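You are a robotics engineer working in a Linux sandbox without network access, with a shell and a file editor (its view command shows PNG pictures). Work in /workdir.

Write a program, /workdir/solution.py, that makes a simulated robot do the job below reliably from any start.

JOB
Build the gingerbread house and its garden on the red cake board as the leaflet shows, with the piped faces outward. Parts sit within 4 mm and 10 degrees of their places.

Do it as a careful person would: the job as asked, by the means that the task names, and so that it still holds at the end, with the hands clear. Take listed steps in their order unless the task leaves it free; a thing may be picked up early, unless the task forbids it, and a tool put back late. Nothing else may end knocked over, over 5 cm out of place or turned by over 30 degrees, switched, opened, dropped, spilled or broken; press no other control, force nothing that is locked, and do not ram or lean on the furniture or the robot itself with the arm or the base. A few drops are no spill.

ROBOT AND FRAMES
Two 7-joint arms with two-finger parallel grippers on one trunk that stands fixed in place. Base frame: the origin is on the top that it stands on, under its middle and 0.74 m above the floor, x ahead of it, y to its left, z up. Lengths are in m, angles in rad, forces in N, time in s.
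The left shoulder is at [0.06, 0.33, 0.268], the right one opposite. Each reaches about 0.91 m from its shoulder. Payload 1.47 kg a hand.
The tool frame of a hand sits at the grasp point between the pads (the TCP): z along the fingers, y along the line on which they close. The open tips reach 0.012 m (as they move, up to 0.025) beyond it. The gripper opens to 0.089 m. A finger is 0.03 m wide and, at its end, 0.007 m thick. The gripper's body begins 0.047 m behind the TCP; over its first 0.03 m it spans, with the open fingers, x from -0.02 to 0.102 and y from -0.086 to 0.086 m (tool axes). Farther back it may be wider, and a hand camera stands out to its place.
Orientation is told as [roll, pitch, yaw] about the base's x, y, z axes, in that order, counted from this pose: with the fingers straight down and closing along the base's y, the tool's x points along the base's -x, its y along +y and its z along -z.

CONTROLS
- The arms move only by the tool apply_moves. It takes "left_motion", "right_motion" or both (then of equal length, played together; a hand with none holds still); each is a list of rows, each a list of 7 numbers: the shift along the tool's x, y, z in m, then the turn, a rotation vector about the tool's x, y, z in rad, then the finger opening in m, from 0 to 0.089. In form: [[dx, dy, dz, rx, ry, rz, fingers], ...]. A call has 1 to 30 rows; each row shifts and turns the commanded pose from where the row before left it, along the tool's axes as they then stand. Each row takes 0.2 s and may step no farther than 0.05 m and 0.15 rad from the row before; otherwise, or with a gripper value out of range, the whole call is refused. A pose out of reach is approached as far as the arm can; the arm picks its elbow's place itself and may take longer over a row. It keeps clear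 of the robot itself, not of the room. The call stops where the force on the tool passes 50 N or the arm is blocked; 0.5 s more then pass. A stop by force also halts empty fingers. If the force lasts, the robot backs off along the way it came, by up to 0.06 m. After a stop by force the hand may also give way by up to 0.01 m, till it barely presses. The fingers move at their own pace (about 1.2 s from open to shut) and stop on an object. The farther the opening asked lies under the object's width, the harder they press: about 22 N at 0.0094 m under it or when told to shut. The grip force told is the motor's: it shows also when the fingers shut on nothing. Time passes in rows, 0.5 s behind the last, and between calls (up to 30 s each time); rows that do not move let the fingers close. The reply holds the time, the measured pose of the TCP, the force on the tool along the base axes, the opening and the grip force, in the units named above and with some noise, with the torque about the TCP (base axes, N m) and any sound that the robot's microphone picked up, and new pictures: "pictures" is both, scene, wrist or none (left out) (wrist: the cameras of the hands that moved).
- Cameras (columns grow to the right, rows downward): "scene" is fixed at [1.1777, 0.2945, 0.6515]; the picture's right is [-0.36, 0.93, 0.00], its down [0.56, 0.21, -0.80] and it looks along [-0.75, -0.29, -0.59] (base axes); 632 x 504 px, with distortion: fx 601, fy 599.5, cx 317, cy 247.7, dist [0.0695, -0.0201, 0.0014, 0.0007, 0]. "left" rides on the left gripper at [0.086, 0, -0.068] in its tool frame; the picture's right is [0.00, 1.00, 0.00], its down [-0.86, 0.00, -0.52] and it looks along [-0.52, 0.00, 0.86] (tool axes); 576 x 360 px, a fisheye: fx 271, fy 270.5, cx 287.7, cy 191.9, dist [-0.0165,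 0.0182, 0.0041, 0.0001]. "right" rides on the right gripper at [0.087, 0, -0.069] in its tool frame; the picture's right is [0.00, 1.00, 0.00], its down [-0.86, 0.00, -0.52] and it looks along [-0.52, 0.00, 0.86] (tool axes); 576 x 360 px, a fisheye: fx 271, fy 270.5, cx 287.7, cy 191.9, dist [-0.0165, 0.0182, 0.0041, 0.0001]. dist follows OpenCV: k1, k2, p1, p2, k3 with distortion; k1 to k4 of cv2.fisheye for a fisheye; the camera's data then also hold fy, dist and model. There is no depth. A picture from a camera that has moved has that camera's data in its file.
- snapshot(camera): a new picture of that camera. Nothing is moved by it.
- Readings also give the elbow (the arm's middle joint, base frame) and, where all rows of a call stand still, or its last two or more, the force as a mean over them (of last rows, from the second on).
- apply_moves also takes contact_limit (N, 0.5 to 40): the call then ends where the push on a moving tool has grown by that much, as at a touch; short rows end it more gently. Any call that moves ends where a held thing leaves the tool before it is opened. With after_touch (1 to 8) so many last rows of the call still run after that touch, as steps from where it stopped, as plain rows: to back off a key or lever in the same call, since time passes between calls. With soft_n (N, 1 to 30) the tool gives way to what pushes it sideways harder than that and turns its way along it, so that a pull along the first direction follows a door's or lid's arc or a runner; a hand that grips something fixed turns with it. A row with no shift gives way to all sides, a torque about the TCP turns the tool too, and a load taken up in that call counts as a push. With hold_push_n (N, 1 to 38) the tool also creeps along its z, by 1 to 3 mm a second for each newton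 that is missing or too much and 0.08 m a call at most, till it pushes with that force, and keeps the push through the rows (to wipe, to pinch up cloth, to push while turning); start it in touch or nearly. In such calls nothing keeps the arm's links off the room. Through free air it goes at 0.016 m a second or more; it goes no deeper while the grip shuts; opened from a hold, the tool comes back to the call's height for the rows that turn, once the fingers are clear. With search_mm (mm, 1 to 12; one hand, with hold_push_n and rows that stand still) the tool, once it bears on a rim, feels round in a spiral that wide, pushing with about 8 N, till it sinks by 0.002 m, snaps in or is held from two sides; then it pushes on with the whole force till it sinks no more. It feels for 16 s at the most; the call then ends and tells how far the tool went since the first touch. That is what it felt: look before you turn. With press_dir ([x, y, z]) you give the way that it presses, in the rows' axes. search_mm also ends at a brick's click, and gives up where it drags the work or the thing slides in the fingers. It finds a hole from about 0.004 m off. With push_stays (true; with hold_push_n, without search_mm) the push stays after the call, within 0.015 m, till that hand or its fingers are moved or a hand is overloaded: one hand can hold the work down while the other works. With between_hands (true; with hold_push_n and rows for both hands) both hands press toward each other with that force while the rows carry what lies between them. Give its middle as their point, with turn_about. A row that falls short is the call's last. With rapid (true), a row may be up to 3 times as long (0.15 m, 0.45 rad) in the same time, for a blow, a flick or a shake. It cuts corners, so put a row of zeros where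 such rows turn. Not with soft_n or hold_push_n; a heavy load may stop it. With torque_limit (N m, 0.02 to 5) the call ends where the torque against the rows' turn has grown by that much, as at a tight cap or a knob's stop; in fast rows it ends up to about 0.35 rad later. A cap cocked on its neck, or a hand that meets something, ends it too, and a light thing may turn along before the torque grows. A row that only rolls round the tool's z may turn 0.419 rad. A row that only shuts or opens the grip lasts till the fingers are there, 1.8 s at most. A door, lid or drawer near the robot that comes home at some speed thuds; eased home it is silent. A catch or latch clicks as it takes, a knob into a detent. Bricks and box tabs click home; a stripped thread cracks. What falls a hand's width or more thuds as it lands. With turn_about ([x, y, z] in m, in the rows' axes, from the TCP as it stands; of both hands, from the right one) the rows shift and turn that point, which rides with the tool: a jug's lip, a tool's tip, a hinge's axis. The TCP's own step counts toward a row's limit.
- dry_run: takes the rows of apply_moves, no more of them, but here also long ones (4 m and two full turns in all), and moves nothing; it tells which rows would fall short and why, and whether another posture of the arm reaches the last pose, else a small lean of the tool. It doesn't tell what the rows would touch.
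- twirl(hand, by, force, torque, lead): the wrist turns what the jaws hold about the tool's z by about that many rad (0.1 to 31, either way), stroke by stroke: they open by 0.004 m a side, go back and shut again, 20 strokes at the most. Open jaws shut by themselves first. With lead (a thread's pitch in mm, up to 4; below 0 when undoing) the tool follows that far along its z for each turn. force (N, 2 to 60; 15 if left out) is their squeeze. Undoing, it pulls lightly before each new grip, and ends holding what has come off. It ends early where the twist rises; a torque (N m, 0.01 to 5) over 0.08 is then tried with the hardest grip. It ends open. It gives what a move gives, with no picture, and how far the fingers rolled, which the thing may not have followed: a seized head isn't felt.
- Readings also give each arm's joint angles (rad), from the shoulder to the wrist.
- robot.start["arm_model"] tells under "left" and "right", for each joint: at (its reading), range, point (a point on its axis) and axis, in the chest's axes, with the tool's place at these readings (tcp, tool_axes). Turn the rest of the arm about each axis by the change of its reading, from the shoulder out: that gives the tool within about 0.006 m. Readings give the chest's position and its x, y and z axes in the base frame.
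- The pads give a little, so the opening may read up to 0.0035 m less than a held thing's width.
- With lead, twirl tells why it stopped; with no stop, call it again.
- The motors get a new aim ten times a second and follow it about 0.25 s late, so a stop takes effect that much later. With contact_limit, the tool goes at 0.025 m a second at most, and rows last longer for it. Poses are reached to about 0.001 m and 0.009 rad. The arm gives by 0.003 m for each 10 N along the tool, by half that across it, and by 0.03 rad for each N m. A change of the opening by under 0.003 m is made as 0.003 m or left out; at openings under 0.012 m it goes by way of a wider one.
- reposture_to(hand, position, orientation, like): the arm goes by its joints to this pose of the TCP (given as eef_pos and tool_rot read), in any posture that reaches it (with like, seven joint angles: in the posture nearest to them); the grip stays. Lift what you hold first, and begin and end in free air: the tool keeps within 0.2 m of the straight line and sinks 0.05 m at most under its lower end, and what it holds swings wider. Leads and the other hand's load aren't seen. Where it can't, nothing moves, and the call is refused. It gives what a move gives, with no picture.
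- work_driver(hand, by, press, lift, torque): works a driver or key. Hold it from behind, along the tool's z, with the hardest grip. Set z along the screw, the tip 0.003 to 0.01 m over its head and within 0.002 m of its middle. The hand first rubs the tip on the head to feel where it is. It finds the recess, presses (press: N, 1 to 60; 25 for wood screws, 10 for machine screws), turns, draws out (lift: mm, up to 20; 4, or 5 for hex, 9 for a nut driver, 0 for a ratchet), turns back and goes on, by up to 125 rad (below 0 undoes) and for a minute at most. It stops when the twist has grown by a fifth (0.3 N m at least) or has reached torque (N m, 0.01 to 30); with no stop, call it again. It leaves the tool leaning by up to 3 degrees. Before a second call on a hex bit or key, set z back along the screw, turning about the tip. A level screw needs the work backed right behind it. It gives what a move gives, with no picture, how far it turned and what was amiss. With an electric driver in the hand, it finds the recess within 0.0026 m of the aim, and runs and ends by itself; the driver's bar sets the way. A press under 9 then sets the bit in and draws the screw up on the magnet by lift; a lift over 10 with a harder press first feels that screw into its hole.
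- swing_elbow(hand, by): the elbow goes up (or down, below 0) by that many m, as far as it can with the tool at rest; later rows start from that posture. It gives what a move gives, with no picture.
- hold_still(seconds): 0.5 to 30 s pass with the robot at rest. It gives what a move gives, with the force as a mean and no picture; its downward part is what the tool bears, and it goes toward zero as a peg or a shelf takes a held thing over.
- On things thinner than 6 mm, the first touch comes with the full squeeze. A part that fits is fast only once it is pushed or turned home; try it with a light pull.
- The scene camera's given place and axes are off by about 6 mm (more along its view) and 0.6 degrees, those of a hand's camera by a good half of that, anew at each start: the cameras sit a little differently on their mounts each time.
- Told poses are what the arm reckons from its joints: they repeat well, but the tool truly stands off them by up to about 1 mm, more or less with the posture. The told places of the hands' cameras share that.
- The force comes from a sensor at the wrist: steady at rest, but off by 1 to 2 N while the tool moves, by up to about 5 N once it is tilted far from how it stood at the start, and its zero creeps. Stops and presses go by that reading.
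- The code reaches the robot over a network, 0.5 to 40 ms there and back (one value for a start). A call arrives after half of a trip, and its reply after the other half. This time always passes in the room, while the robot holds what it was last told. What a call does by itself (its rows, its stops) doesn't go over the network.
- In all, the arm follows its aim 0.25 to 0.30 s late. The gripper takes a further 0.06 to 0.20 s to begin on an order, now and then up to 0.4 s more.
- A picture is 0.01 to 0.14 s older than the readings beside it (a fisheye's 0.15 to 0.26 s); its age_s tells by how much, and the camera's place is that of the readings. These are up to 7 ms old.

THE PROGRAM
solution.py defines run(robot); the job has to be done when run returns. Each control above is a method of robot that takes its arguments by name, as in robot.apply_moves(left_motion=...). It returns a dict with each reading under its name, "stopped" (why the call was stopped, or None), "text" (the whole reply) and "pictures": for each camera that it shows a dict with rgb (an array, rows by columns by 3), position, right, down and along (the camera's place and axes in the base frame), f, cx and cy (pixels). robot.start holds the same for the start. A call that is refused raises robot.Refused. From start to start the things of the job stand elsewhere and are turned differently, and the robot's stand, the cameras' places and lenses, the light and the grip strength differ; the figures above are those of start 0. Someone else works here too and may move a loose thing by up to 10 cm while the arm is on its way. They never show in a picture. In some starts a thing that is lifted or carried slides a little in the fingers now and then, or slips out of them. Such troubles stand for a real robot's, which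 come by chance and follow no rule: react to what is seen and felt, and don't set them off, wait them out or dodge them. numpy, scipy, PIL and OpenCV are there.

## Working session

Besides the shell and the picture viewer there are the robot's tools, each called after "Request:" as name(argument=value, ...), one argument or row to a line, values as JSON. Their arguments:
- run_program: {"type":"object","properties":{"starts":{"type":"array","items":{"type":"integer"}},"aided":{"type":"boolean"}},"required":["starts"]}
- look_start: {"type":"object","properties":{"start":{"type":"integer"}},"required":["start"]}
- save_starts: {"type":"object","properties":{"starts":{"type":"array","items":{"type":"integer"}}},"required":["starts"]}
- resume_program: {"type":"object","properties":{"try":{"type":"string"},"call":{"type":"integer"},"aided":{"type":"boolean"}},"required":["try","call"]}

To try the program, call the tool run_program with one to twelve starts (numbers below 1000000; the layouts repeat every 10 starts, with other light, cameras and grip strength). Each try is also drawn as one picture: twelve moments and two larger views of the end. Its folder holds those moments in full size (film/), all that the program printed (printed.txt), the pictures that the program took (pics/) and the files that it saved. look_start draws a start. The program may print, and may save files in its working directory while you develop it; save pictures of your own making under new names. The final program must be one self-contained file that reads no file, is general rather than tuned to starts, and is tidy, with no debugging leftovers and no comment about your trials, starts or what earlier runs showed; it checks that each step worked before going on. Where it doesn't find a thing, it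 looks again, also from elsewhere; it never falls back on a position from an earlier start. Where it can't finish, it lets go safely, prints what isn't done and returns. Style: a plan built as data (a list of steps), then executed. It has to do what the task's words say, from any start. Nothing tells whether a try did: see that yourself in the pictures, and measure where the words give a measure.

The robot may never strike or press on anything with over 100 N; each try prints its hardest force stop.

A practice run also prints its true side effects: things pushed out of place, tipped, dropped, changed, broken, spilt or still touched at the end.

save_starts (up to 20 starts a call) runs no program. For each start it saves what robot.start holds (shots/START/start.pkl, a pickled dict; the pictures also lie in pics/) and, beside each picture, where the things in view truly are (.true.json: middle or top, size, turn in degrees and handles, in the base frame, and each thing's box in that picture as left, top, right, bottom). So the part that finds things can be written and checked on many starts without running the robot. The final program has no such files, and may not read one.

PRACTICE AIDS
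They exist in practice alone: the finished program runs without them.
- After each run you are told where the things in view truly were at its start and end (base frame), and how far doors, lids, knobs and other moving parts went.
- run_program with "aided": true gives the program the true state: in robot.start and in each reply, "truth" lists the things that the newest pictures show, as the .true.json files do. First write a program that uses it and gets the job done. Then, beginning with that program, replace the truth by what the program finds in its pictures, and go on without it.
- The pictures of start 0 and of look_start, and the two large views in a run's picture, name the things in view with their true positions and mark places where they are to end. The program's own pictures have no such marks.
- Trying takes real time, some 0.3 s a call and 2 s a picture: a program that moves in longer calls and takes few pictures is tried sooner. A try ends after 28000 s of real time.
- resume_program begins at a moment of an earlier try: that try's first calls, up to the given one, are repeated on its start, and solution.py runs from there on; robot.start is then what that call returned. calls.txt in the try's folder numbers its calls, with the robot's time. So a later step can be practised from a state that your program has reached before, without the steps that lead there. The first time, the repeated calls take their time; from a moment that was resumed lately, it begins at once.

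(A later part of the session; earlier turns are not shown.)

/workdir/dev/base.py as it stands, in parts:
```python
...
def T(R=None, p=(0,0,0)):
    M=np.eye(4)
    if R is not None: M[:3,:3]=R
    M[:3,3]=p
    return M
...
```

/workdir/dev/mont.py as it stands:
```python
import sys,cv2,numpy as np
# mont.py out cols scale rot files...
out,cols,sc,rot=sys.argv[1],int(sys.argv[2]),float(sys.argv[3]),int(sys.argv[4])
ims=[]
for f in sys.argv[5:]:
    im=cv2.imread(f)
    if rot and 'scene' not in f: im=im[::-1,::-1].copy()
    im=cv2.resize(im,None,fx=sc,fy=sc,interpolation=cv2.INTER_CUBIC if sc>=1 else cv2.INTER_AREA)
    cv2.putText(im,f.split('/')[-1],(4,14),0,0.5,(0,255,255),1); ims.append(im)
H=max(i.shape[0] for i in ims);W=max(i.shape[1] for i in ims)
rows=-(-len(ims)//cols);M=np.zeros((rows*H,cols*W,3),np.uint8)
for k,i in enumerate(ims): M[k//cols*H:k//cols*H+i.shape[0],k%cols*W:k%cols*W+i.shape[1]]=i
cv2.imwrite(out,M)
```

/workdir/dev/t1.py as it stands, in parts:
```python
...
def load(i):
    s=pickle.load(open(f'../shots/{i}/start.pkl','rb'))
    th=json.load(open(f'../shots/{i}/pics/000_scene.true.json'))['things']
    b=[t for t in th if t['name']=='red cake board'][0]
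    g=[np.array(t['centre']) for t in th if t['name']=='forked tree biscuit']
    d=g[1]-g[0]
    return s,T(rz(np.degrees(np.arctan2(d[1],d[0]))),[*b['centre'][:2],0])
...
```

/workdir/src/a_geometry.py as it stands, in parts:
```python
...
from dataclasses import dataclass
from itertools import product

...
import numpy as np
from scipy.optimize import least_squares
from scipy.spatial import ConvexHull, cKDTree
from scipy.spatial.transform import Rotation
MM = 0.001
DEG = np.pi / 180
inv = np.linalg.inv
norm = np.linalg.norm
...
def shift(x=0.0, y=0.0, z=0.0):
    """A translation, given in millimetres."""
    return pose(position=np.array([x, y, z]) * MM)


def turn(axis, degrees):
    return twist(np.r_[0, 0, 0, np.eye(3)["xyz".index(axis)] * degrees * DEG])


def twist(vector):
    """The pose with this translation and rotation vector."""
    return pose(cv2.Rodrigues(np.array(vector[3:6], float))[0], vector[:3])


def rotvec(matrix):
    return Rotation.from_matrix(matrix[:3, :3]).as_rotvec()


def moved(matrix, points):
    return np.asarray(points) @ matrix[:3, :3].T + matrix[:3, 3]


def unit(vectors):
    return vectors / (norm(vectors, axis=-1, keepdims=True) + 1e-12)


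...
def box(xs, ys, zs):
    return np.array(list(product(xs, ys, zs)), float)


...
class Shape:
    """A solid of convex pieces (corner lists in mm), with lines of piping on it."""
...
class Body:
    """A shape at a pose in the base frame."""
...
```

View /workdir/start0/pics/000_scene.png

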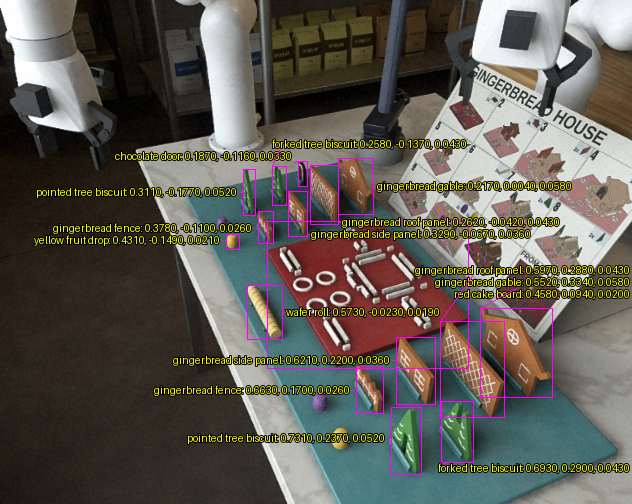

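```bash
cd /workdir && ls runs/004_start0/pics | head -80 | tr '\n' ' '; echo; ls runs/005_start0/pics | tr '\n' ' '; ls v; python dev/mont.py v/m.png 3 1 1 $(ls runs/004_start0/pics/*.png | sed -n '13,14p;17p;21,26p')
```

```text
000_left.json 000_left.png 000_right.json 000_right.png 000_scene.json 000_scene.png 007_right.json 007_right.png 009_right.json 009_right.png 011_right.json 011_right.png 013_right.json 013_right.png 016_right.json 016_right.png 018_right.json 018_right.png 020_right.json 020_right.png 023_right.json 023_right.png 025_right.json 025_right.png 027_right.json 027_right.png 030_right.json 030_right.png 032_right.json 032_right.png 036_right.json 036_right.png 038_right.json 038_right.png 040_right.json 040_right.png 043_right.json 043_right.png 045_right.json 045_right.png 047_right.json 047_right.png 050_right.json 050_right.png 052_right.json 052_right.png 056_right.json 056_right.png 058_right.json 058_right.png 060_right.json 060_right.png 063_right.json 063_right.png 065_right.json 065_right.png 067_right.json 067_right.png 071_right.json 071_right.png 073_right.json 073_right.png 076_right.json 076_right.png 079_right.json 079_right.png 082_right.json 082_right.png 085_right.json 085_right.png 088_right.json 088_right.png 091_right.json 091_right.png 095_right.json 095_right.png 097_right.json 097_right.png 099_right.json 099_right.png 
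000_left.json 000_left.png 000_right.json 000_right.png 000_scene.json 000_scene.png 006_right.json 006_right.png 007_left.json 007_left.png 009_right.json 009_right.png 010_left.json 010_left.png 012_right.json 012_right.png 013_left.json 013_left.png 016_right.json 016_right.png 017_left.json 017_left.png 019_right.json 019_right.png 020_left.json 020_left.png 023_right.json 023_right.png 024_left.json 024_left.png 026_right.json 026_right.png 027_left.json 027_left.png 030_right.json 030_right.png 031_left.json 031_left.png 035_right.json 035_right.png 036_left.json 036_left.png 038_right.json 038_right.png 039_left.json 039_left.png 041_right.json 041_right.png 042_left.json 042_left.png 046_right.json 046_right.png 047_left.json 047_left.png a.png
b.png
c.png
leaf0.png
leaf1.png
leaf2.png
```

View /workdir/v/m.png

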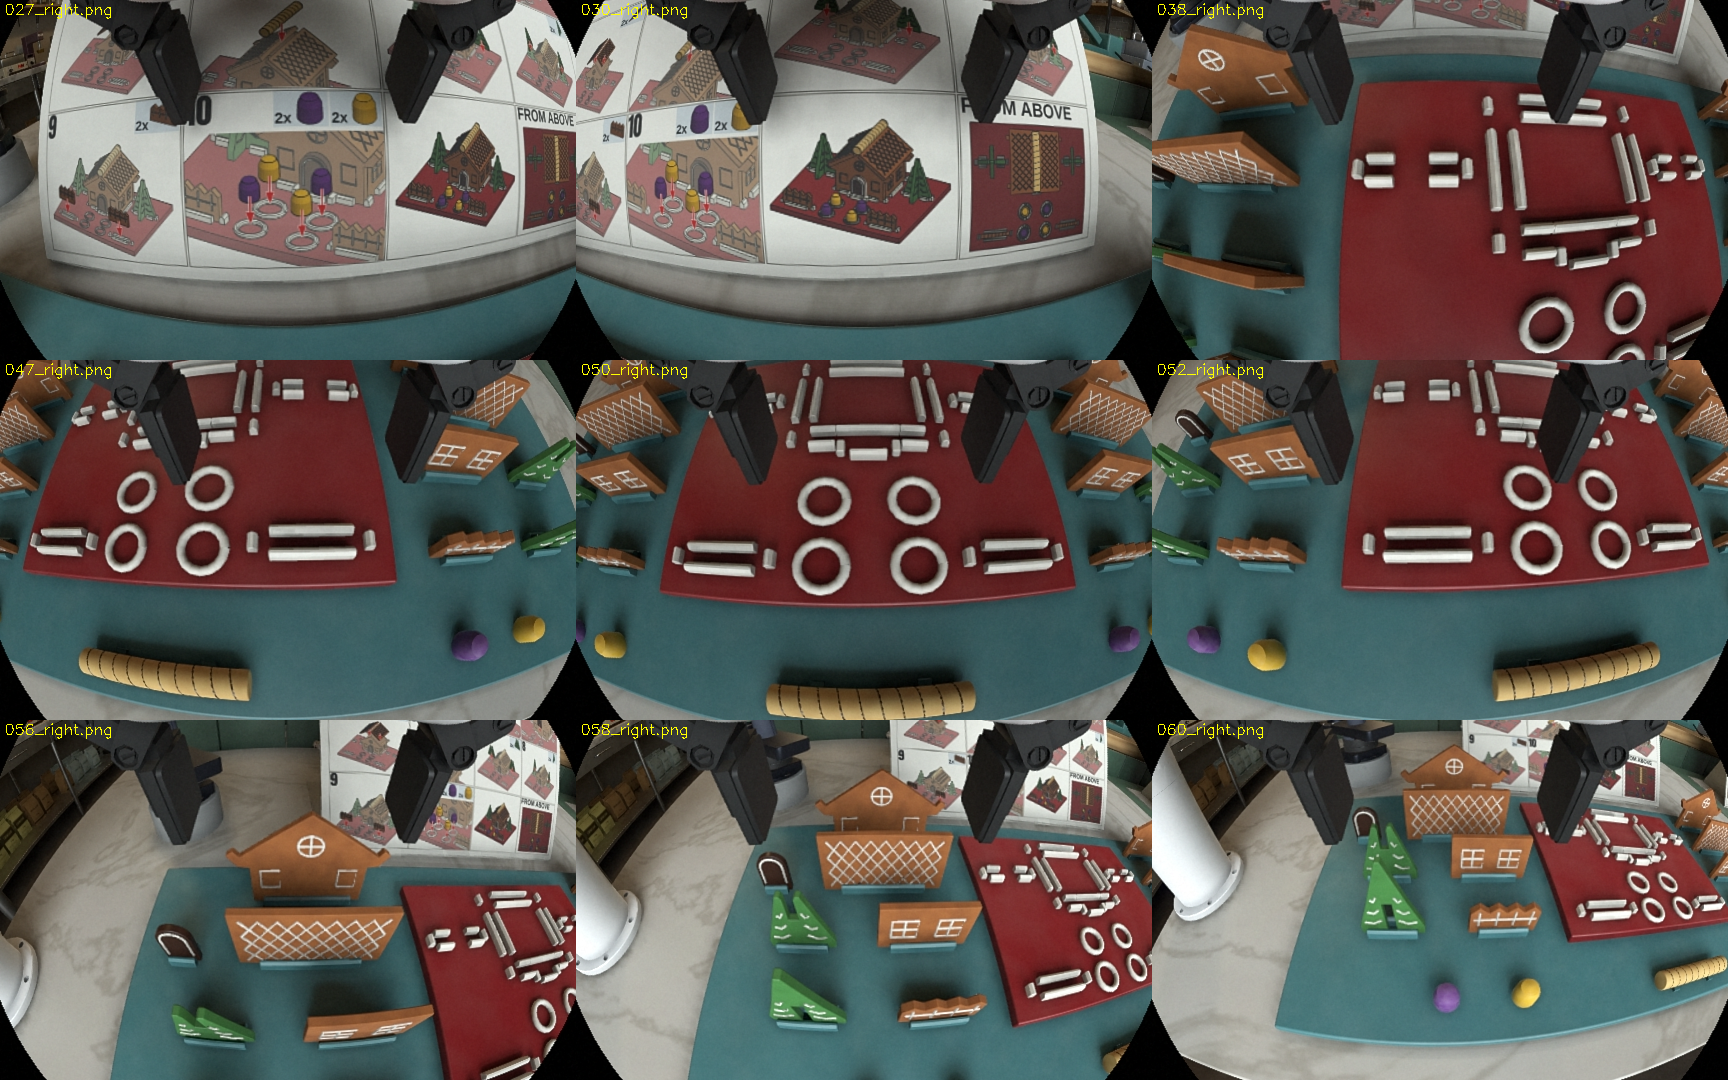

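```bash
cd /workdir && cat > src/b_kit.py <<'EOF'
# ---------------------------------------------------------------- the kit (millimetres)
# Board frame: origin on the table under the board's middle, x along it, y toward its back.
# Part frame: origin in the middle of the foot, x along a biscuit, its piped face toward -y.

TRAY_TOP, BOARD_TOP, HALF_THICK, ROOF_PITCH = 10, 20, 3.5, 35


def mirrored(points):
    return [(-x, z) for x, z in points]


def pair(points):
    return [points, mirrored(points)]


def symmetric(half):
    return half + mirrored(half)[::-1]


def arc(z, radius, start, stop):
    return [(radius * np.cos(a), z + radius * np.sin(a)) for a in np.arange(start, stop + 1, 30) * DEG]


def window(left, right, low, high):
    return [(left, low), (right, low), (right, high), (left, high), (left, low)]


def biscuit(colour, outlines, lines, piped_faces=(-1,)):
    pieces = [[(x, y, z) for x, z in outline for y in (-HALF_THICK, HALF_THICK)] for outline in outlines]
    piping = [np.array([(x, face * (HALF_THICK + 0.4), z) for x, z in line])
              for line in lines for face in piped_faces]
    return Shape(colour, pieces, piping)


def lathed(profile):
    return [(r * np.cos(a), r * np.sin(a), z) for r, z in profile for a in np.arange(0, 360, 20) * DEG]


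def bead(x, y, length, heading=0, floor=BOARD_TOP):
    section = symmetric([(2.5, 0), (2.5, 7.5), (0.9, 10)])
    corners = [(end, across, z) for across, z in section for end in (-length / 2, length / 2)]
    return moved(turn("z", heading), corners) + (x, y, floor)


def slot(x, y, length, heading=0, floor=BOARD_TOP):
    dx, dy, _ = moved(turn("z", heading), (0, 6.7, 0))
    return [bead(x + side * dx, y + side * dy, length, heading, floor) for side in (-1, 1)]


def ring(x, y):
    section = [(14 + 2.7 * np.cos(a), 0, 2.5 + 2.7 * np.sin(a)) for a in np.arange(-45, 226, 45) * DEG]
    return [np.vstack([moved(turn("z", a + step), section) for step in (0, 22.5)]) + (x, y, BOARD_TOP)
            for a in np.arange(0, 360, 22.5)]


def icing_guides():
    pieces = [bead(0, 6.7, 80), bead(0, -14.5, 24), *slot(0, 84, 64)]
    for side in (-1, 1):
        pieces += [bead(side * 31, -6.7, 18), *slot(side * 45.5, 42, 48, 90), *slot(side * 90, -85, 48),
                   *slot(side * 82, 42, 16), *slot(side * 118, 42, 16),
                   *ring(side * 27.5, -48), *ring(side * 27.5, -88)]
        stops = [(52.3, 0), (52.3, 84), (18, -9.5), (68.7, 42), (131.3, 42), (56.7, -85), (123.3, -85)]
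        pieces += [bead(side * x, y, 10, 90) for x, y in stops]
    return Shape("white", pieces, spacing=5)


def tree(outlines):
    chevrons = [[(7, 19), (14.5, 14.5), (22, 16)], [(7, 33), (12, 28.5), (17, 30.5)],
                [(7, 48), (9.7, 43.5), (12, 45.5)]]
    return biscuit("green", outlines, [line for chevron in chevrons for line in pair(chevron)], (-1, 1))


GABLE = biscuit("ginger",
                [symmetric([(49, 0), (49, 60.6), (0, 95)]),
                 *pair([(49, 43), (61, 44.5), (55.5, 56), (49, 60.6)]),
                 *pair([(61, 44.5), (68, 56.5), (61, 61.5), (55.5, 56)])],
                [arc(65, 10, 0, 360), *pair(window(24, 41, 19, 39))])
SIDE = biscuit("ginger", [window(-38, 38, 0, 52)], pair(window(8, 28, 15, 37)))
ROOF = biscuit("ginger", [window(-57.5, 57.5, 0, 66)],
               [[(-50 + 6.25 * k, z + sign * 9 * (k % 2 == 0)) for k in range(17)]
                for z in (15, 33, 51) for sign in (-1, 1)])
DOOR = biscuit("chocolate", [[(-15, 0), (15, 0)] + arc(31, 15, 0, 180)],
               [[(11, 4)] + arc(31, 11, 0, 180) + [(-11, 4)]])
FENCE = biscuit("ginger", [[(x - 7.5, 0), (x + 7.5, 0), (x + 7.5, 26), (x, 32), (x - 7.5, 26)]
                           for x in (-22.5, -7.5, 7.5, 22.5)],
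                [[(-27, 18), (27, 18)]] + [[(x, 10), (x, 27)] for x in (-22.5, -7.5, 7.5, 22.5)], (-1, 1))
FORKED_TREE = tree([window(-4.15, 4.15, 0, 41),
                    *pair([(4.15, 0), (28, 0), (28, 10), (7.5, 66), (5.5, 66), (4.15, 63)])])
POINTED_TREE = tree([symmetric([(4.15, 41), (4.15, 77.9), (2, 84)]),
                     *pair([(5.5, 0), (28, 0), (28, 10), (4.15, 77.9), (4.15, 3)])])
WAFER = Shape("wafer", [[(z, x, y + 9) for x, y, z in lathed([(9, -55), (9, 55)])]], spacing=5)
YELLOW_DROP, PURPLE_DROP = (Shape(colour, [lathed([(10, 0), (10, 14), (6.5, 22)])])
                            for colour in ("yellow", "purple"))
BOARD = Shape("red", [box((-140, 140), (-110, 110), (TRAY_TOP, BOARD_TOP))], spacing=8)
GUIDES = icing_guides()
TRAY = Shape("teal", [box((-386, 386), (-186, 149), (0, TRAY_TOP))], spacing=25)
TABLE = Shape("grey", [box((-800, 800), (-240, 500), (-30, 0))], spacing=100)
LEAFLET = Shape("grey", [[(x, y, z) for x in (-280, 300) for y, z in ((165, 0), (400, 0), (400, 290), (300, 290))]],
                spacing=30)

# How the kit is packed on its tray: shape, x, y and the length of its rack.
PACKING = [(DOOR, -340, 40, 22), (WAFER, 0, -165, 0),
           (PURPLE_DROP, -250, -155, 0), (YELLOW_DROP, -190, -155, 0),
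           (PURPLE_DROP, 190, -155, 0), (YELLOW_DROP, 250, -155, 0)]
PACKING += [(shape, side * x, y, rack) for side in (-1, 1) for shape, x, y, rack in (
    (GABLE, 235, 105, 80), (ROOF, 235, 40, 80), (SIDE, 205, -25, 54),
    (FORKED_TREE, 305, -25, 42), (POINTED_TREE, 295, -90, 42), (FENCE, 200, -90, 42))]
RACKS = Shape("teal", [piece for _, x, y, rack in PACKING if rack for piece in slot(x, y, rack, floor=TRAY_TOP)],
              spacing=10)


EOF
python - <<'EOF'
import pickle
r=pickle.load(open('/workdir/shots/0/start.pkl','rb'))
print(r.keys()); 
for c,p in r['pictures'].items(): print(c,{k:v for k,v in p.items() if k!='rgb'})
print(r['arm_model'])
import json
print(json.load(open('/workdir/shots/0/pics/000_scene.true.json'))['things'][:3])
for t in json.load(open('/workdir/shots/0/pics/000_scene.true.json'))['things']: print(t['name'],t['centre'],t.get('size'))
EOF
```

```text
dict_keys(['stopped', 'text', 'time_s', 'left_eef_pos', 'left_tool_rot', 'left_contact_force', 'left_wrist_torque', 'left_width', 'left_grip_force', 'left_joint angles', 'left_elbow', 'right_eef_pos', 'right_tool_rot', 'right_contact_force', 'right_wrist_torque', 'right_width', 'right_grip_force', 'right_joint angles', 'right_elbow', 'chest position', 'chest axes', 'pictures', 'arm_model'])
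scene {'position': array([1.1777, 0.2945, 0.6515]), 'right': array([-0.3557,  0.9346,  0.    ]), 'down': array([ 0.556 ,  0.2116, -0.8038]), 'along': array([-0.7512, -0.2859, -0.5949]), 'f': 601.0, 'cx': 317.0, 'cy': 247.7, 'fy': 599.5, 'dist': array([ 0.0695, -0.0201,  0.0014,  0.0007,  0.    ]), 'model': 'radial', 'age_s': 0.125}
right {'position': array([ 0.4626, -0.3301,  0.2854]), 'right': array([-9.0e-04,  1.0e+00,  1.4e-03]), 'down': array([8.554e-01, 1.000e-04, 5.180e-01]), 'along': array([ 0.518 ,  0.0017, -0.8554]), 'f': 271.0, 'cx': 287.7, 'cy': 191.9, 'fy': 270.5, 'dist': array([-0.0165,  0.0182,  0.0041,  0.0001]), 'model': 'fisheye', 'age_s': 0.234}
left {'position': array([0.3006, 0.2536, 0.3966]), 'right': array([-0.002 ,  1.    ,  0.0015]), 'down': array([0.8558, 0.001 , 0.5174]), 'along': array([ 0.5174,  0.0023, -0.8558]), 'f': 271.0, 'cx': 287.7, 'cy': 191.9, 'fy': 270.5, 'dist': array([-0.0165,  0.0182,  0.0041,  0.0001]), 'model': 'fisheye', 'age_s': 0.184}
{'left': {'at': [1.35734, -0.77789, -0.76044, 2.17643, -0.50527, 1.58319, -2.38656], 'range': [[-3.05433, 3.05433], [-2.02458, 2.05949], [-3.05433, 3.05433], [-0.05236, 3.15905], [-3.05433, 3.05433], [-1.65806, 3.10669], [-3.05433, 3.05433]], 'point': [[0.06, 0.33, 0.0], [0.06, 0.33, 0.0], [0.0164, 0.531, 0.2088], [0.0575, 0.5121, 0.2355], [0.3321, 0.3054, 0.3076], [0.3321, 0.3054, 0.3076], [0.3875, 0.2533, 0.2106]], 'axis': [[0.0, 0.0, -1.0], [0.9773, 0.2119, 0.0], [0.1487, -0.6858, -0.7124], [0.6041, 0.6334, -0.4837], [-0.7283, 0.6851, -0.0125], [0.6852, 0.7284, 0.0004], [-0.0003, -0.0002, 1.0]], 'slides': [False, False, False, False, False, False, False], 'tcp': [0.3875, 0.2534, 0.0608], 'tool_axes': [[-1.0, -0.0002, -0.0003], [-0.0002, 1.0, 0.0002], [0.0003, 0.0002, -1.0]]}, 'right': {'at': [1.83364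, -0.73932, -1.51739, 1.9326, -0.76358, 1.34006, -2.59094], 'range': [[-3.05433, 3.05433], [-2.02458, 2.05949], [-3.05433, 3.05433], [-0.05236, 3.15905], [-3.05433, 3.05433], [-1.65806, 3.10669], [-3.05433, 3.05433]], 'point': [[0.06, -0.33, 0.0], [0.06, -0.33, 0.0], [0.1113, -0.5206, 0.2165], [0.1614, -0.505, 0.2184], [0.4846, -0.3698, 0.1949], [0.4846, -0.3698, 0.1949], [0.5495, -0.3301, 0.0979]], 'axis': [[0.0, 0.0, 1.0], [-0.9656, -0.2599, 0.0], [0.1751, -0.6507, 0.7389], [-0.2433, 0.6986, 0.6729], [0.8303, 0.5087, -0.2279], [-0.5225, 0.8526, -0.0007], [0.001, -0.0002, -1.0]], 'slides': [False, False, False, False, False, False, False], 'tcp': [0.5497, -0.3301, -0.0519], 'tool_axes': [[-1.0, 0.0007, -0.001], [0.0007, 1.0, -0.0002], [0.001, -0.0002, -1.0]]}}
[{'name': 'red cake board', 'centre': [0.458, 0.094, 0.02], 'size': [0.28, 0.22, 0.02], 'yaw': 45.0, 'tilt': 0, 'foot_top_z': [0.01, 0.03], 'box': [267, 221, 468, 368]}, {'name': 'gingerbread gable', 'centre': [0.217, 0.004, 0.058], 'size': [0.137, 0.007, 0.095], 'yaw': 45.0, 'tilt': 0, 'foot_top_z': [0.01, 0.105], 'box': [338, 158, 373, 214]}, {'name': 'gingerbread gable', 'centre': [0.552, 0.334, 0.058], 'size': [0.137, 0.007, 0.095], 'yaw': 45.0, 'tilt': 0, 'foot_top_z': [0.01, 0.105], 'box': [480, 308, 552, 397]}]
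red cake board [0.458, 0.094, 0.02] [0.28, 0.22, 0.02]
gingerbread gable [0.217, 0.004, 0.058] [0.137, 0.007, 0.095]
gingerbread gable [0.552, 0.334, 0.058] [0.137, 0.007, 0.095]
gingerbread roof panel [0.262, -0.042, 0.043] [0.115, 0.007, 0.066]
gingerbread roof panel [0.597, 0.288, 0.043] [0.115, 0.007, 0.066]
gingerbread side panel [0.329, -0.067, 0.036] [0.076, 0.007, 0.052]
gingerbread side panel [0.621, 0.22, 0.036] [0.076, 0.007, 0.052]
chocolate door [0.187, -0.116, 0.033] [0.03, 0.007, 0.046]
forked tree biscuit [0.258, -0.137, 0.043] [0.056, 0.007, 0.066]
pointed tree biscuit [0.311, -0.177, 0.052] [0.056, 0.007, 0.084]
gingerbread fence [0.378, -0.11, 0.026] [0.06, 0.007, 0.031]
forked tree biscuit [0.693, 0.29, 0.043] [0.056, 0.007, 0.066]
pointed tree biscuit [0.731, 0.237, 0.052] [0.056, 0.007, 0.084]
gingerbread fence [0.663, 0.17, 0.026] [0.06, 0.007, 0.031]
wafer roll [0.573, -0.023, 0.019] [0.018, 0.018, 0.11]
yellow fruit drop [0.431, -0.149, 0.021] [0.02, 0.02, 0.022]
```

```bash
cd /workdir && cat > src/c_vision.py <<'EOF'
# ---------------------------------------------------------------- seeing

# Hue in degrees and how far a thing's hue may lie from it.
HUES = {"red": (-4, 14), "ginger": (22, 12), "wafer": (38, 10), "yellow": (45, 12),
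        "green": (115, 40), "teal": (187, 35), "purple": (280, 35)}


def ramp(value, zero, one):
    return np.clip((value - zero) / (one - zero), 0, 1)


def likeness(rgb, colour):
    """How much each pixel looks like the colour, from 0 to 1."""
    red, green, blue = np.moveaxis(rgb, -1, 0)
    a, b, value = red - (green + blue) / 2, (green - blue) * 0.866, np.maximum(np.maximum(red, green), blue)
    saturation = np.hypot(a, b) / (value + 15)
    if colour == "white":
        return ramp(saturation, 0.5, 0.12) * ramp(value, 35, 65)
    if colour == "chocolate":
        return ramp(value, 110, 70) * ramp(a / (value + 15), 0, 0.15)
    hue, spread = HUES[colour]
    off = np.abs((np.arctan2(b, a) / DEG - hue + 180) % 360 - 180)
    return ramp(off, 1.4 * spread, 0.5 * spread) * ramp(saturation, 0.18, 0.38)


class Camera:
    """What is learnt about a camera: how it sits on its mount, and its colour cast."""

    def __init__(self):
        self.mount, self.gains = np.eye(4), np.ones(3, np.float32)


class View:
    """One picture. The hands are those of the moment it was taken, for they hide things."""

    def __init__(self, picture, camera, hands=()):
        self.lens, self.camera, self.hands = picture, camera, list(hands)
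        u, _, vt = np.linalg.svd(np.array([picture["right"], picture["down"], picture["along"]]).T)
        self.told = pose(u @ vt, picture["position"])
        self.raw = np.asarray(picture["rgb"], np.float32)
        self.size = np.array(self.raw.shape[1::-1])
        self.focal = np.array([picture["f"], picture.get("fy", picture["f"])])
        self.middle = np.array([picture["cx"], picture["cy"]])
        self.fisheye = picture.get("model") == "fisheye"

    @property
    def pose(self):
        return self.told @ self.camera.mount

    def distort(self, ideal):
        k = self.lens.get("dist", np.zeros(5))
        r2 = (ideal ** 2).sum(-1, keepdims=True)
        if self.fisheye:
            return ideal * (1 + r2 * (k[0] + r2 * (k[1] + r2 * (k[2] + r2 * k[3]))))
        r2, skew = np.minimum(r2, 2), np.array([k[3], k[2]])
        return ideal * (1 + r2 * (k[0] + r2 * (k[1] + r2 * k[4])) + 2 * (ideal @ skew)[..., None]) + r2 * skew

    def project(self, points):
        local = moved(inv(self.pose), points)
        if self.fisheye:
            aside = norm(local[..., :2], axis=-1, keepdims=True) + 1e-12
            ideal = local[..., :2] / aside * np.arctan2(aside, local[..., 2:])
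        else:
            ideal = local[..., :2] / np.maximum(local[..., 2:], 1e-3)
        return self.distort(ideal) * self.focal + self.middle

    def rays(self, pixels):
        seen = (pixels - self.middle) / self.focal
        ideal = seen
        for _ in range(5):
            ideal = ideal + seen - self.distort(ideal)
        aside = norm(ideal, axis=-1, keepdims=True) + 1e-12
        ahead = aside / np.tan(aside) if self.fisheye else np.ones_like(aside)
        return unit(np.concatenate([ideal, ahead], -1)) @ self.pose[:3, :3].T

    def inside(self, pixels, margin=3):
        framed = ((pixels > margin) & (pixels < self.size - 1 - margin)).all(-1)
        return framed & (norm((pixels - self.middle) / self.focal, axis=-1) < 1.05)

    def cast(self, bodies, pixels):
        return cast(bodies + self.hands, self.pose[:3, 3], self.rays(pixels))

    def colours(self, pixels):
        spots = [pixels[..., 1], pixels[..., 0]]
        return np.stack([map_coordinates(self.raw[..., c], spots, order=1, mode="nearest")
                         for c in range(3)], -1) * self.camera.gains

    def on_level(self, pixels, height):
        origin, rays = self.pose[:3, 3], self.rays(pixels)
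        return origin + rays * (height - origin[2]) / np.minimum(rays[..., 2:], -1e-3)


class Marks:
    """The points of a body's outline and piping that a view should show."""

    def __init__(self, view, body, scene):
        self.view, self.body = view, body
        shape, eye = body.shape, moved(inv(body.pose), view.pose[:3, 3])
        facing = np.einsum("nj,nfj->nf", unit(eye - shape.edges[:, 0]), shape.edges[:, 2:])
        outline = shape.edges[facing[:, 0] * facing[:, 1] < 0, :2]
        piping = shape.piping[unit(eye - shape.piping[:, 0])[:, 1] * np.sign(shape.piping[:, 0, 1]) > 0.25]
        self.lines = np.concatenate([outline, piping])
        self.piped = np.arange(len(self.lines)) >= len(outline)
        self.keep(view.inside(self.in_picture()[0]))
        pixels, normals = self.in_picture()
        bodies = [body] + [other for other in scene if other is not body]
        (ahead, depth_ahead), (behind, depth_behind) = (view.cast(bodies, pixels + s * normals) for s in (1, -1))
        self.lines[ahead == 0, 1] *= -1  # the normals now point out of the body
        beyond = np.where(ahead == 0, behind, ahead)
        unlike = np.array([other.shape.colour != shape.colour for other in bodies + view.hands] + [True])
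        distance = norm(self.lines[:, 0] - eye, axis=1)
        free = np.where(ahead == 0, depth_behind, depth_ahead) > distance * (1 - 4 / view.focal[0])
        edge = ((ahead == 0) != (behind == 0)) & unlike[beyond] & free
        self.keep(np.where(self.piped, (ahead == 0) & (behind == 0), edge))

    def keep(self, chosen):
        self.lines, self.piped = self.lines[chosen], self.piped[chosen]

    @property
    def points(self):
        return moved(self.body.pose, self.lines[:, 0])

    def in_picture(self):
        pixels = self.view.project(self.points)
        along = self.view.project(moved(self.body.pose, self.lines[:, 0] + 1e-4 * self.lines[:, 1])) - pixels
        return pixels, unit(along)[:, ::-1] * (1, -1)

    def search(self, reach):
        """Looks across each mark, so many pixels either way, for its edge or line of icing."""
        pixels, self.normals = self.in_picture()
        steps = np.arange(-2 * reach - 6, 2 * reach + 7) / 2
        spots = pixels[:, None] + steps[:, None] * self.normals[:, None]
        along = 0.6 * self.normals[:, None, ::-1] * (1, -1)
        rgb = (self.view.colours(spots + along) + self.view.colours(spots - along)) / 2

        def at(profile, offset):
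            return profile[:, 6 + offset:profile.shape[1] - 6 + offset]

        like, pale = likeness(rgb, self.body.shape.colour), rgb.min(-1)
        leaving = (np.maximum(at(like, -2), at(like, -4)) - (at(like, 3) + at(like, 6)) / 2).clip(0)
        change = norm(at(rgb, 1) - at(rgb, -1) + at(rgb, 2) - at(rgb, -2), axis=-1)
        ridge = (at(pale, 0) - np.maximum(at(pale, -5), at(pale, 5))) / (at(pale, 0) + 10)
        strength = np.where(self.piped[:, None], ramp(ridge, 0.02, 0.25), leaving)
        peak = np.where(self.piped[:, None], at(pale, -1) + at(pale, 0) + at(pale, 1), change)
        crest = (peak[:, 1:-1] >= peak[:, :-2]) & (peak[:, 1:-1] > peak[:, 2:])
        offsets = steps[7:-7]
        strength = strength[:, 1:-1] * crest
        best = np.argmax(strength * np.sqrt(peak[:, 1:-1]) * np.exp(-(offsets / reach) ** 2), axis=1)
        rows = np.arange(len(best))
        before, top, after = (peak[rows, best + k] for k in range(3))
        offset = offsets[best] + ((after - before) / (4 * np.abs(2 * top - before - after) + 1e-6)).clip(-0.3, 0.3)
        self.found = pixels + offset[:, None] * self.normals
        self.strength = ramp(strength[rows, best], 0.15, 0.6)

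    def misses(self):
        """How far each mark lies from what was found, in pixels."""
        return ((self.view.project(self.points) - self.found) * self.normals).sum(1)

    def slopes(self):
        """How the misses grow as the marks move in the room."""
        pixels = self.view.project(self.points[:, None] + 1e-5 * np.eye(4, 3))
        return np.einsum("nkj,nj->nk", pixels[:, :3] - pixels[:, 3:], self.normals) / 1e-5


class Unknown:
    """A small rigid motion to be fitted: of bodies, of views, of both together, or of a camera on its mount.

    The spreads (mm along and degrees about the frame's axes) tell how large it may well be."""

    def __init__(self, frame, mm, degrees, bodies=(), views=(), camera=None):
        self.frame, self.bodies, self.views, self.camera = frame, bodies, views, camera
        self.spread = np.r_[np.ones(3) * mm * MM, np.ones(3) * degrees * DEG] + 1e-9
        self.total = np.zeros(6)

    def columns(self, marks, slopes):
        sign = (marks.body in self.bodies) - (marks.view in self.views or marks.view.camera is self.camera)
        if not sign:
            return np.zeros((len(slopes), 6))
        frame = marks.view.pose if self.camera else self.frame
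        local = slopes @ frame[:3, :3]
        return sign * np.hstack([local, np.cross(moved(inv(frame), marks.points), local)])

    def advance(self, step):
        self.total += step
        if self.camera:
            self.camera.mount = self.camera.mount @ twist(step)
            return
        motion = self.frame @ twist(step) @ inv(self.frame)
        self.frame = motion @ self.frame
        for body in self.bodies:
            body.pose = motion @ body.pose
        for view in self.views:
            view.told = motion @ view.told


def fit(views, bodies, scene, unknowns, reaches):
    """Adjusts the unknowns till the bodies' marks lie on the pictures' edges. Returns the marks."""
    prior = np.concatenate([unknown.spread for unknown in unknowns]) ** -2.0
    for reach in reaches:
        found = [Marks(view, body, scene) for view in views for body in bodies]
        found = [marks for marks in found if len(marks.lines)]
        for marks in found:
            marks.search(reach)
        for tolerance in (reach, reach / 2, reach / 3, reach / 4):
            normal = np.diag(prior)
            pull = prior * np.concatenate([unknown.total for unknown in unknowns])
            for marks in found:
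                misses, slopes = marks.misses(), marks.slopes()
                jacobian = np.hstack([unknown.columns(marks, slopes) for unknown in unknowns])
                weights = marks.strength / (1 + (misses / tolerance) ** 2)
                normal += jacobian.T @ (jacobian * weights[:, None])
                pull += jacobian.T @ (misses * weights)
            for unknown, step in zip(unknowns, -np.linalg.solve(normal, pull).reshape(-1, 6)):
                unknown.advance(step)
    return found


def agreement(found, body):
    """The share of a body's marks that the pictures bear out, and the number of its marks."""
    hits = [(marks.strength > 0.2) & (np.abs(marks.misses()) < 1.3) for marks in found if marks.body is body]
    return (np.concatenate(hits).mean(), sum(map(len, hits))) if hits else (0.0, 0)


def find_board(view):
    """The board's rough pose from the red patch on the teal tray, or None."""
    pixels = np.stack(np.meshgrid(*(np.arange(n, dtype=float) for n in view.size)), -1)
    rgb = cv2.GaussianBlur(view.raw * view.camera.gains, (0, 0), 1)
    red = cv2.morphologyEx((likeness(rgb, "red") > 0.5).astype(np.uint8), cv2.MORPH_OPEN, np.ones((3, 3)))
    count, labels = cv2.connectedComponents(cv2.dilate(red, np.ones((5, 5))))
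    teal = rgb[..., 0] < 0.9 * rgb[..., 1:].mean(-1)
    rim = cv2.dilate(labels.astype(np.float32), np.ones((11, 11))).astype(int)
    if count < 2:
        return None
    patch = 1 + np.argmax(np.bincount(rim[teal], minlength=count)[1:])
    spots = view.on_level(pixels[(labels == patch) & (red > 0)], BOARD_TOP * MM)
    (x, y), (length, width), angle = cv2.minAreaRect(spots[:, :2].astype(np.float32) / MM)
    if not (200 < max(length, width) < 360 and 150 < min(length, width)):
        return None
    board = shift(x, y) @ turn("z", angle + 90 * (length < width))
    guides = GUIDES.middles
    white = cv2.GaussianBlur(likeness(rgb, "white"), (0, 0), 3)

    def whiteness(candidate):
        return map_coordinates(white, view.project(moved(candidate, guides)).T[::-1], order=1).sum()

    return max((board @ turn("z", a) for a in (0, 90, 180, 270)), key=whiteness)


EOF
sed -i 's/^from scipy.optimize import least_squares/from scipy.ndimage import map_coordinates/; s/from scipy.spatial import ConvexHull, cKDTree/from scipy.spatial import ConvexHull/' src/a_geometry.py
cat > dev/lib.py <<'EOF'
import glob,pickle,json,time,sys,os
os.environ['OMP_NUM_THREADS']='1';os.environ['OPENBLAS_NUM_THREADS']='1'
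for f in sorted(glob.glob('/workdir/src/[a-y]_*.py')): exec(compile(open(f).read(),f,'exec'))
np.set_printoptions(precision=2,suppress=True,linewidth=170)
def six(M): return np.r_[M[:3,3]/MM,rotvec(M)/DEG].round(2)
def draw(view,found,sc=2,crop=None):
    im=cv2.resize(np.clip(view.raw*view.camera.gains,0,255).astype(np.uint8)[...,::-1],None,fx=sc,fy=sc,interpolation=cv2.INTER_CUBIC)
    for m in found:
        if m.view is not view: continue
        px=view.project(m.points); ms=m.misses()
        for p,q,s,e in zip(px,m.found,m.strength,ms):
            a=tuple(((p+.5)*sc-.5).round().astype(int).tolist());b=tuple(((q+.5)*sc-.5).round().astype(int).tolist())
            c=(0,255,0) if s>.2 and abs(e)<1.3 else (255,0,255) if s>.2 else (255,120,0)
            cv2.circle(im,a,1,c,-1)
            if s>.2: cv2.line(im,a,b,c)
    if crop is not None: im=im[crop[1]*sc:crop[3]*sc,crop[0]*sc:crop[2]*sc]
    return im[::-1,::-1].copy() if view.fisheye else im
def sheet(ims,cols,out='/workdir/v/a.png'):
    H=max(i.shape[0] for i in ims);W=max(i.shape[1] for i in ims)
    rows=-(-len(ims)//cols);M=np.zeros((rows*H,cols*W,3),np.uint8)
    for k,i in enumerate(ims): M[k//cols*H:k//cols*H+i.shape[0],k%cols*W:k%cols*W+i.shape[1]]=i
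    cv2.imwrite(out,M)
def truth_board(th):
    nom=np.array([[0,0],[-235,105],[235,105],[-235,40],[235,40],[-205,-25],[205,-25],[-340,40],[-305,-25],[-295,-90],[-200,-90],[305,-25],[295,-90],[200,-90],[0,-165],[-190,-155]])/1000
    tr=np.array([t['centre'][:2] for t in th]); a=(nom-nom.mean(0))@[1,1j]; b=(tr-tr.mean(0))@[1,1j]
    R=turn('z',np.angle((b*a.conj()).sum())/DEG)
    return pose(R[:3,:3],[*(tr.mean(0)-R[:2,:2]@nom.mean(0)),0])
EOF
cat > dev/v1.py <<'EOF'
from lib import *
ims=[]
for k in range(20):
    st=pickle.load(open(f'../shots/{k}/start.pkl','rb')); B0=truth_board(json.load(open(f'../shots/{k}/pics/000_scene.true.json'))['things'])
    t=time.time()
    cam=Camera(); v=View(st['pictures']['scene'],cam)
    B=find_board(v)
    if B is None: print(k,'none'); continue
    fx=[Body(s,B) for s in (BOARD,GUIDES,TRAY,RACKS)]
    parts=[Body(s,B@shift(x,y,TRAY_TOP)) for s,x,y,_ in PACKING]
    sc=fx+parts
    u=Unknown(B,(30,30,0),(0,0,8),bodies=sc)
    found=fit([v],fx[:2]+parts,sc,[u],(12,6,3))
    print(k,six(inv(B0)@B),six(inv(B0)@fx[0].pose),np.array([agreement(found,b)[0] for b in fx[:2]+parts]).round(1),round(time.time()-t,2))
    if k in(0,3): ims.append(draw(v,found,2,(150,130,632,504)))
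sheet(ims,2)
EOF
cd dev && python v1.py
```

```text
0 [-11.03   6.1    0.     0.     0.    -0.24] [-7.55  6.03  0.    0.    0.    0.01] [0.4 0.4 0.4 0.2 0.3 0.1 0.4 0.4 0.4 0.3 0.4 0.6 0.4 0.5 0.7 0.9 0.9 0.8 0.5 0.8] 0.37
1 [ 12.77 -16.69   0.     0.     0.     0.36] [  7.92 -13.33  -0.    -0.    -0.     0.15] [0.8 0.9 0.5 0.6 0.5 0.6 0.7 0.7 0.5 0.4 0.7 0.6 0.8 0.9 0.9 1.  0.9 0.7 0.7 0.8] 0.5
2 [-9.86  0.15  0.    0.    0.    0.78] [-9.45  1.23  0.    0.    0.    1.07] [0.7 0.7 0.7 0.3 0.3 0.2 0.3 0.4 0.5 0.3 0.5 0.5 0.3 0.5 0.3 0.5 0.8 0.4 0.3 0.9] 0.57
3 [-12.22  -4.72   0.     0.     0.    -0.02] [-12.61  -4.26   0.     0.     0.     0.19] [0.9 0.7 0.6 0.5 0.4 0.6 0.7 0.6 0.6 0.4 0.7 0.6 0.7 0.6 0.8 0.6 0.7 0.7 0.5 0.9] 0.35
4 [-3.04 -9.13  0.    0.    0.    0.56] [-5.56 -8.4  -0.    0.   -0.    0.49] [1.  0.9 0.7 0.4 0.8 0.6 0.8 0.8 0.8 0.6 0.8 0.8 0.9 0.9 0.9 0.7 0.7 0.8 0.8 0.8] 0.37
5 [  9.   -18.25   0.     0.     0.    -0.1 ] [  4.2 -14.7  -0.   -0.   -0.   -0.2] [0.7 0.9 0.6 0.6 0.4 0.4 0.6 0.6 0.5 0.3 0.7 0.6 0.7 0.9 0.8 0.9 0.8 0.7 0.6 0.7] 0.42
6 [ 1.33 -2.67  0.    0.    0.    0.57] [-3.4  -2.35  0.    0.   -0.    0.36] [1.  0.9 0.5 0.5 0.6 0.6 0.8 0.9 0.9 0.8 0.9 0.8 0.8 0.9 0.9 0.7 0.7 0.9 0.8 0.9] 0.37
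7 [14.29 -5.45  0.    0.    0.   -0.09] [11.78 -2.18 -0.   -0.   -0.   -0.29] [1.  0.9 0.7 0.4 0.9 0.4 0.7 0.9 0.8 0.7 0.8 0.8 0.9 0.9 0.9 0.9 0.8 0.9 0.9 0.9] 0.34
8 [14.54  1.84  0.    0.    0.   -0.05] [10.12  3.97 -0.    0.   -0.   -0.16] [0.9 0.9 0.5 0.5 0.4 0.5 0.9 1.  0.7 0.4 0.7 0.7 0.8 0.8 0.9 0.9 0.9 0.8 0.8 0.8] 0.37
9 [-8.03 -3.94  0.    0.    0.   -0.01] [-7.73 -3.22  0.    0.    0.    0.15] [0.8 0.8 0.7 0.3 0.5 0.4 0.5 0.4 0.6 0.4 0.7 0.7 0.8 0.8 0.8 0.8 0.8 0.6 0.5 0.9] 0.35
10 [-5.72 -2.21  0.    0.    0.    0.04] [-7.74 -0.33 -0.    0.    0.   -0.01] [1.  0.9 0.8 0.5 0.9 0.5 0.5 0.9 0.9 0.6 0.7 0.9 0.9 0.9 0.9 0.9 0.9 1.  0.8 0.9] 0.38
11 [-20.08   5.83   0.     0.     0.     0.27] [-15.85   5.1    0.     0.     0.     0.49] [0.3 0.3 0.5 0.4 0.2 0.1 0.2 0.2 0.4 0.3 0.6 0.7 0.5 0.4 0.4 0.7 0.7 0.7 0.5 0.4] 0.34
12 [ 9.89 -0.79  0.    0.    0.   -0.1 ] [ 6.46  3.15 -0.   -0.   -0.   -0.47] [0.7 0.8 0.5 0.6 0.3 0.3 0.4 0.8 0.3 0.3 0.3 0.4 0.5 0.5 0.7 0.9 0.8 0.5 0.6 0.8] 0.35
13 [ 1.64 -6.1   0.    0.    0.    0.46] [-0.59 -4.79 -0.    0.   -0.    0.37] [1.  0.9 0.8 0.4 0.6 0.5 0.6 0.9 0.8 0.6 0.8 0.8 0.9 0.9 0.9 0.7 0.6 0.8 0.7 0.8] 0.36
14 [2.75 0.48 0.   0.   0.   0.11] [ 0.97  2.18 -0.    0.   -0.   -0.14] [1.  0.9 0.7 0.6 0.8 0.5 0.8 0.8 0.8 0.7 0.7 0.8 0.9 0.9 1.  0.9 0.7 0.9 0.8 0.9] 0.35
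15 [-4.26 -1.56  0.    0.    0.    0.23] [-5.21 -1.65  0.    0.    0.    0.22] [1.  0.9 0.8 0.2 0.9 0.7 0.7 0.5 0.8 0.6 0.7 0.7 0.8 0.8 0.9 0.7 0.8 0.8 0.5 0.8] 0.35
16 [-3.14 -9.1   0.    0.    0.    0.3 ] [-6.95 -5.22 -0.   -0.   -0.    0.07] [1.  0.9 0.5 0.5 0.6 0.5 0.6 0.6 0.7 0.5 0.6 0.6 0.8 0.8 0.8 0.9 0.8 0.9 0.8 0.8] 0.35
17 [  5.51 -19.41   0.     0.     0.     0.34] [  2.5  -17.31  -0.    -0.    -0.     0.16] [1.  1.  0.8 0.9 0.5 0.5 0.6 0.9 0.8 0.6 0.7 0.8 0.9 0.9 0.9 0.9 0.9 0.9 0.8 0.9] 0.4
18 [ -0.15 -14.52   0.     0.     0.     0.22] [-3.22 -9.87 -0.   -0.   -0.   -0.01] [1.  0.9 0.6 0.8 0.6 0.4 0.3 0.8 0.6 0.5 0.5 0.7 0.6 0.8 0.6 0.9 0.8 0.8 0.7 0.8] 0.76
19 [-5.25 10.36  0.    0.    0.   -0.04] [-5.63 10.95  0.    0.    0.    0.12] [1.  0.8 0.7 0.3 0.4 0.4 0.4 0.3 0.6 0.5 0.7 0.6 0.7 0.8 0.6 0.7 0.7 0.6 0.4 0.8] 0.74
```

View /workdir/v/a.png

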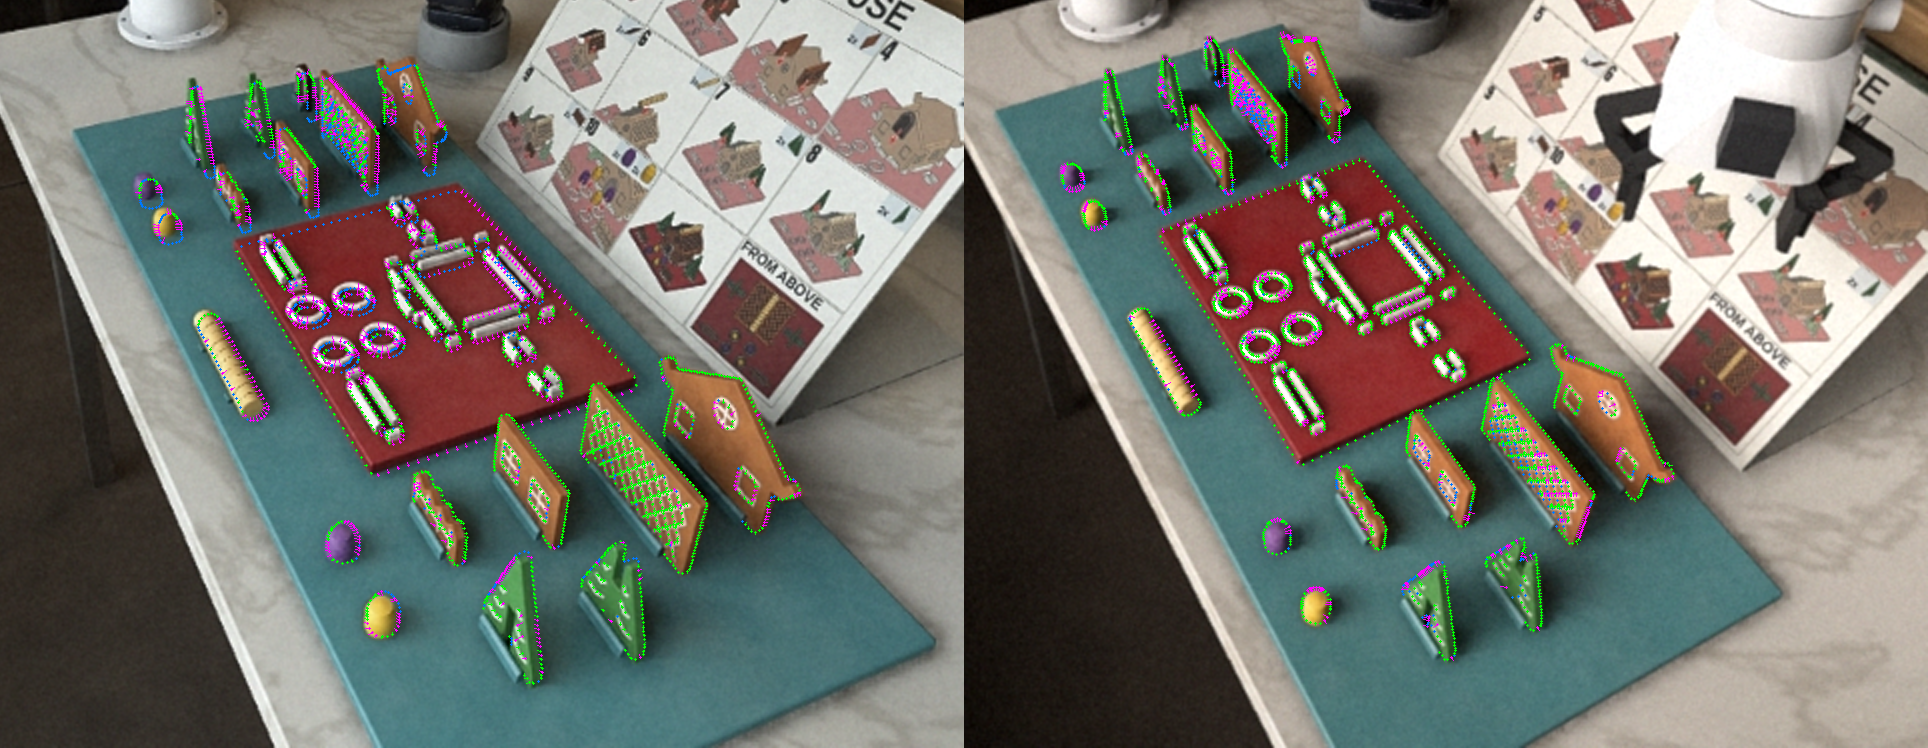

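```bash
cd /workdir && cat > src/d_arms.py <<'EOF'
# ---------------------------------------------------------------- the hands

def fingertip(opening):
    """How far the tips reach beyond the tool point, in mm."""
    return np.sqrt(55 ** 2 - (opening / 2 - 9) ** 2) - 30


@lru_cache(maxsize=None)
def hand_shape(opening):
    half, tip = opening / 2, fingertip(opening)
    finger = [box((-15.5, 15.5), (half, half + 7), (tip - 40, tip)),
              np.vstack([box((-9, 9), (half + 6, half + 7), (tip - 1,)),
                         box((-9, 9), (half + 6, half + 13), (tip - 48, tip - 8))]),
              np.vstack([box((-14, 14), (half + 3, half + 17), (tip - 42,)),
                         box((-14, 14), (half + 3, min(half + 50, 86)), (tip - 80, tip - 62))])]
    body = [np.vstack([box((-22, 22), (-54, 54), (-46,)), box((-38, 38), (-54, 54), (-150,))]),
            np.vstack([box((72, 105), (-14, 14), (-62, -95)), box((30, 35), (-14, 14), (-110, -130))]),
            lathed([(48, -150), (48, -290)])]
    return Shape("black", finger + [piece * (1, -1, 1) for piece in finger] + body, spacing=6)


EOF
sed -i 's/^from itertools import product/from functools import lru_cache\nfrom itertools import product/' src/a_geometry.py
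cat > dev/v2.py <<'EOF'
from lib import *
from scipy.spatial import cKDTree
DOWN=np.diag([-1.,1,-1])
def tp(r,h): return pose(Rotation.from_euler('xyz',r[h+'_tool_rot']).as_matrix()@DOWN, r[h+'_eef_pos'])
def load(run,side):
    log=pickle.load(open(f'../runs/{run}/log.pkl','rb')); cam=Camera(); views=[]
    for t,c,r in log:
        if t=='m' or c!=side: continue
        v=View(r['pictures'][c],cam)
        TC=pose(np.array([[0,1,0],[-0.8557,0,-0.5175],[-0.5175,0,0.8557]]).T,[0.087,0,-0.069])
        v.hands=[Body(hand_shape(89),v.told@inv(TC))]; views.append(v)
    return cam,views
B0=truth_board(json.load(open(f'../shots/0/pics/000_scene.true.json'))['things'])
cam,views=load('004_start0','right'); views=views[12:]
fx=[Body(s,B0) for s in (BOARD,GUIDES,TRAY,RACKS)]
parts=[Body(s,B0@shift(x,y,TRAY_TOP)) for s,x,y,_ in PACKING]
sc=fx+parts
t=time.time()
found=fit(views,fx[:2],sc,[Unknown(B0,(30,30,0),(0,0,8),bodies=sc),Unknown(None,5,1,camera=cam)],(12,6,3))
print(time.time()-t,six(inv(B0)@fx[0].pose),six(cam.mount))
if __name__=='__main__':
    found=fit(views,fx[:2]+parts,sc,[Unknown(v.pose,.5,.05,views=[v]) for v in views],(3,))
    print(np.array([agreement(found,b)[0] for b in fx[:2]+parts]).round(2))
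    sheet([draw(views[k],found,2,(60,0,516,360)) for k in (0,6,9,15)],2)
EOF
cd dev && python v2.py
```

```text
2.42777943611145 [ 0.34  0.26  0.   -0.   -0.   -0.01] [ 3.19  0.98 -0.07 -0.15 -0.05  0.7 ]
[0.9  0.7  0.77 0.79 0.43 0.79 0.4  0.8  0.92 0.92 0.91 0.87 0.8  0.89 0.87 0.78 0.87 0.86 0.86 0.85]
```

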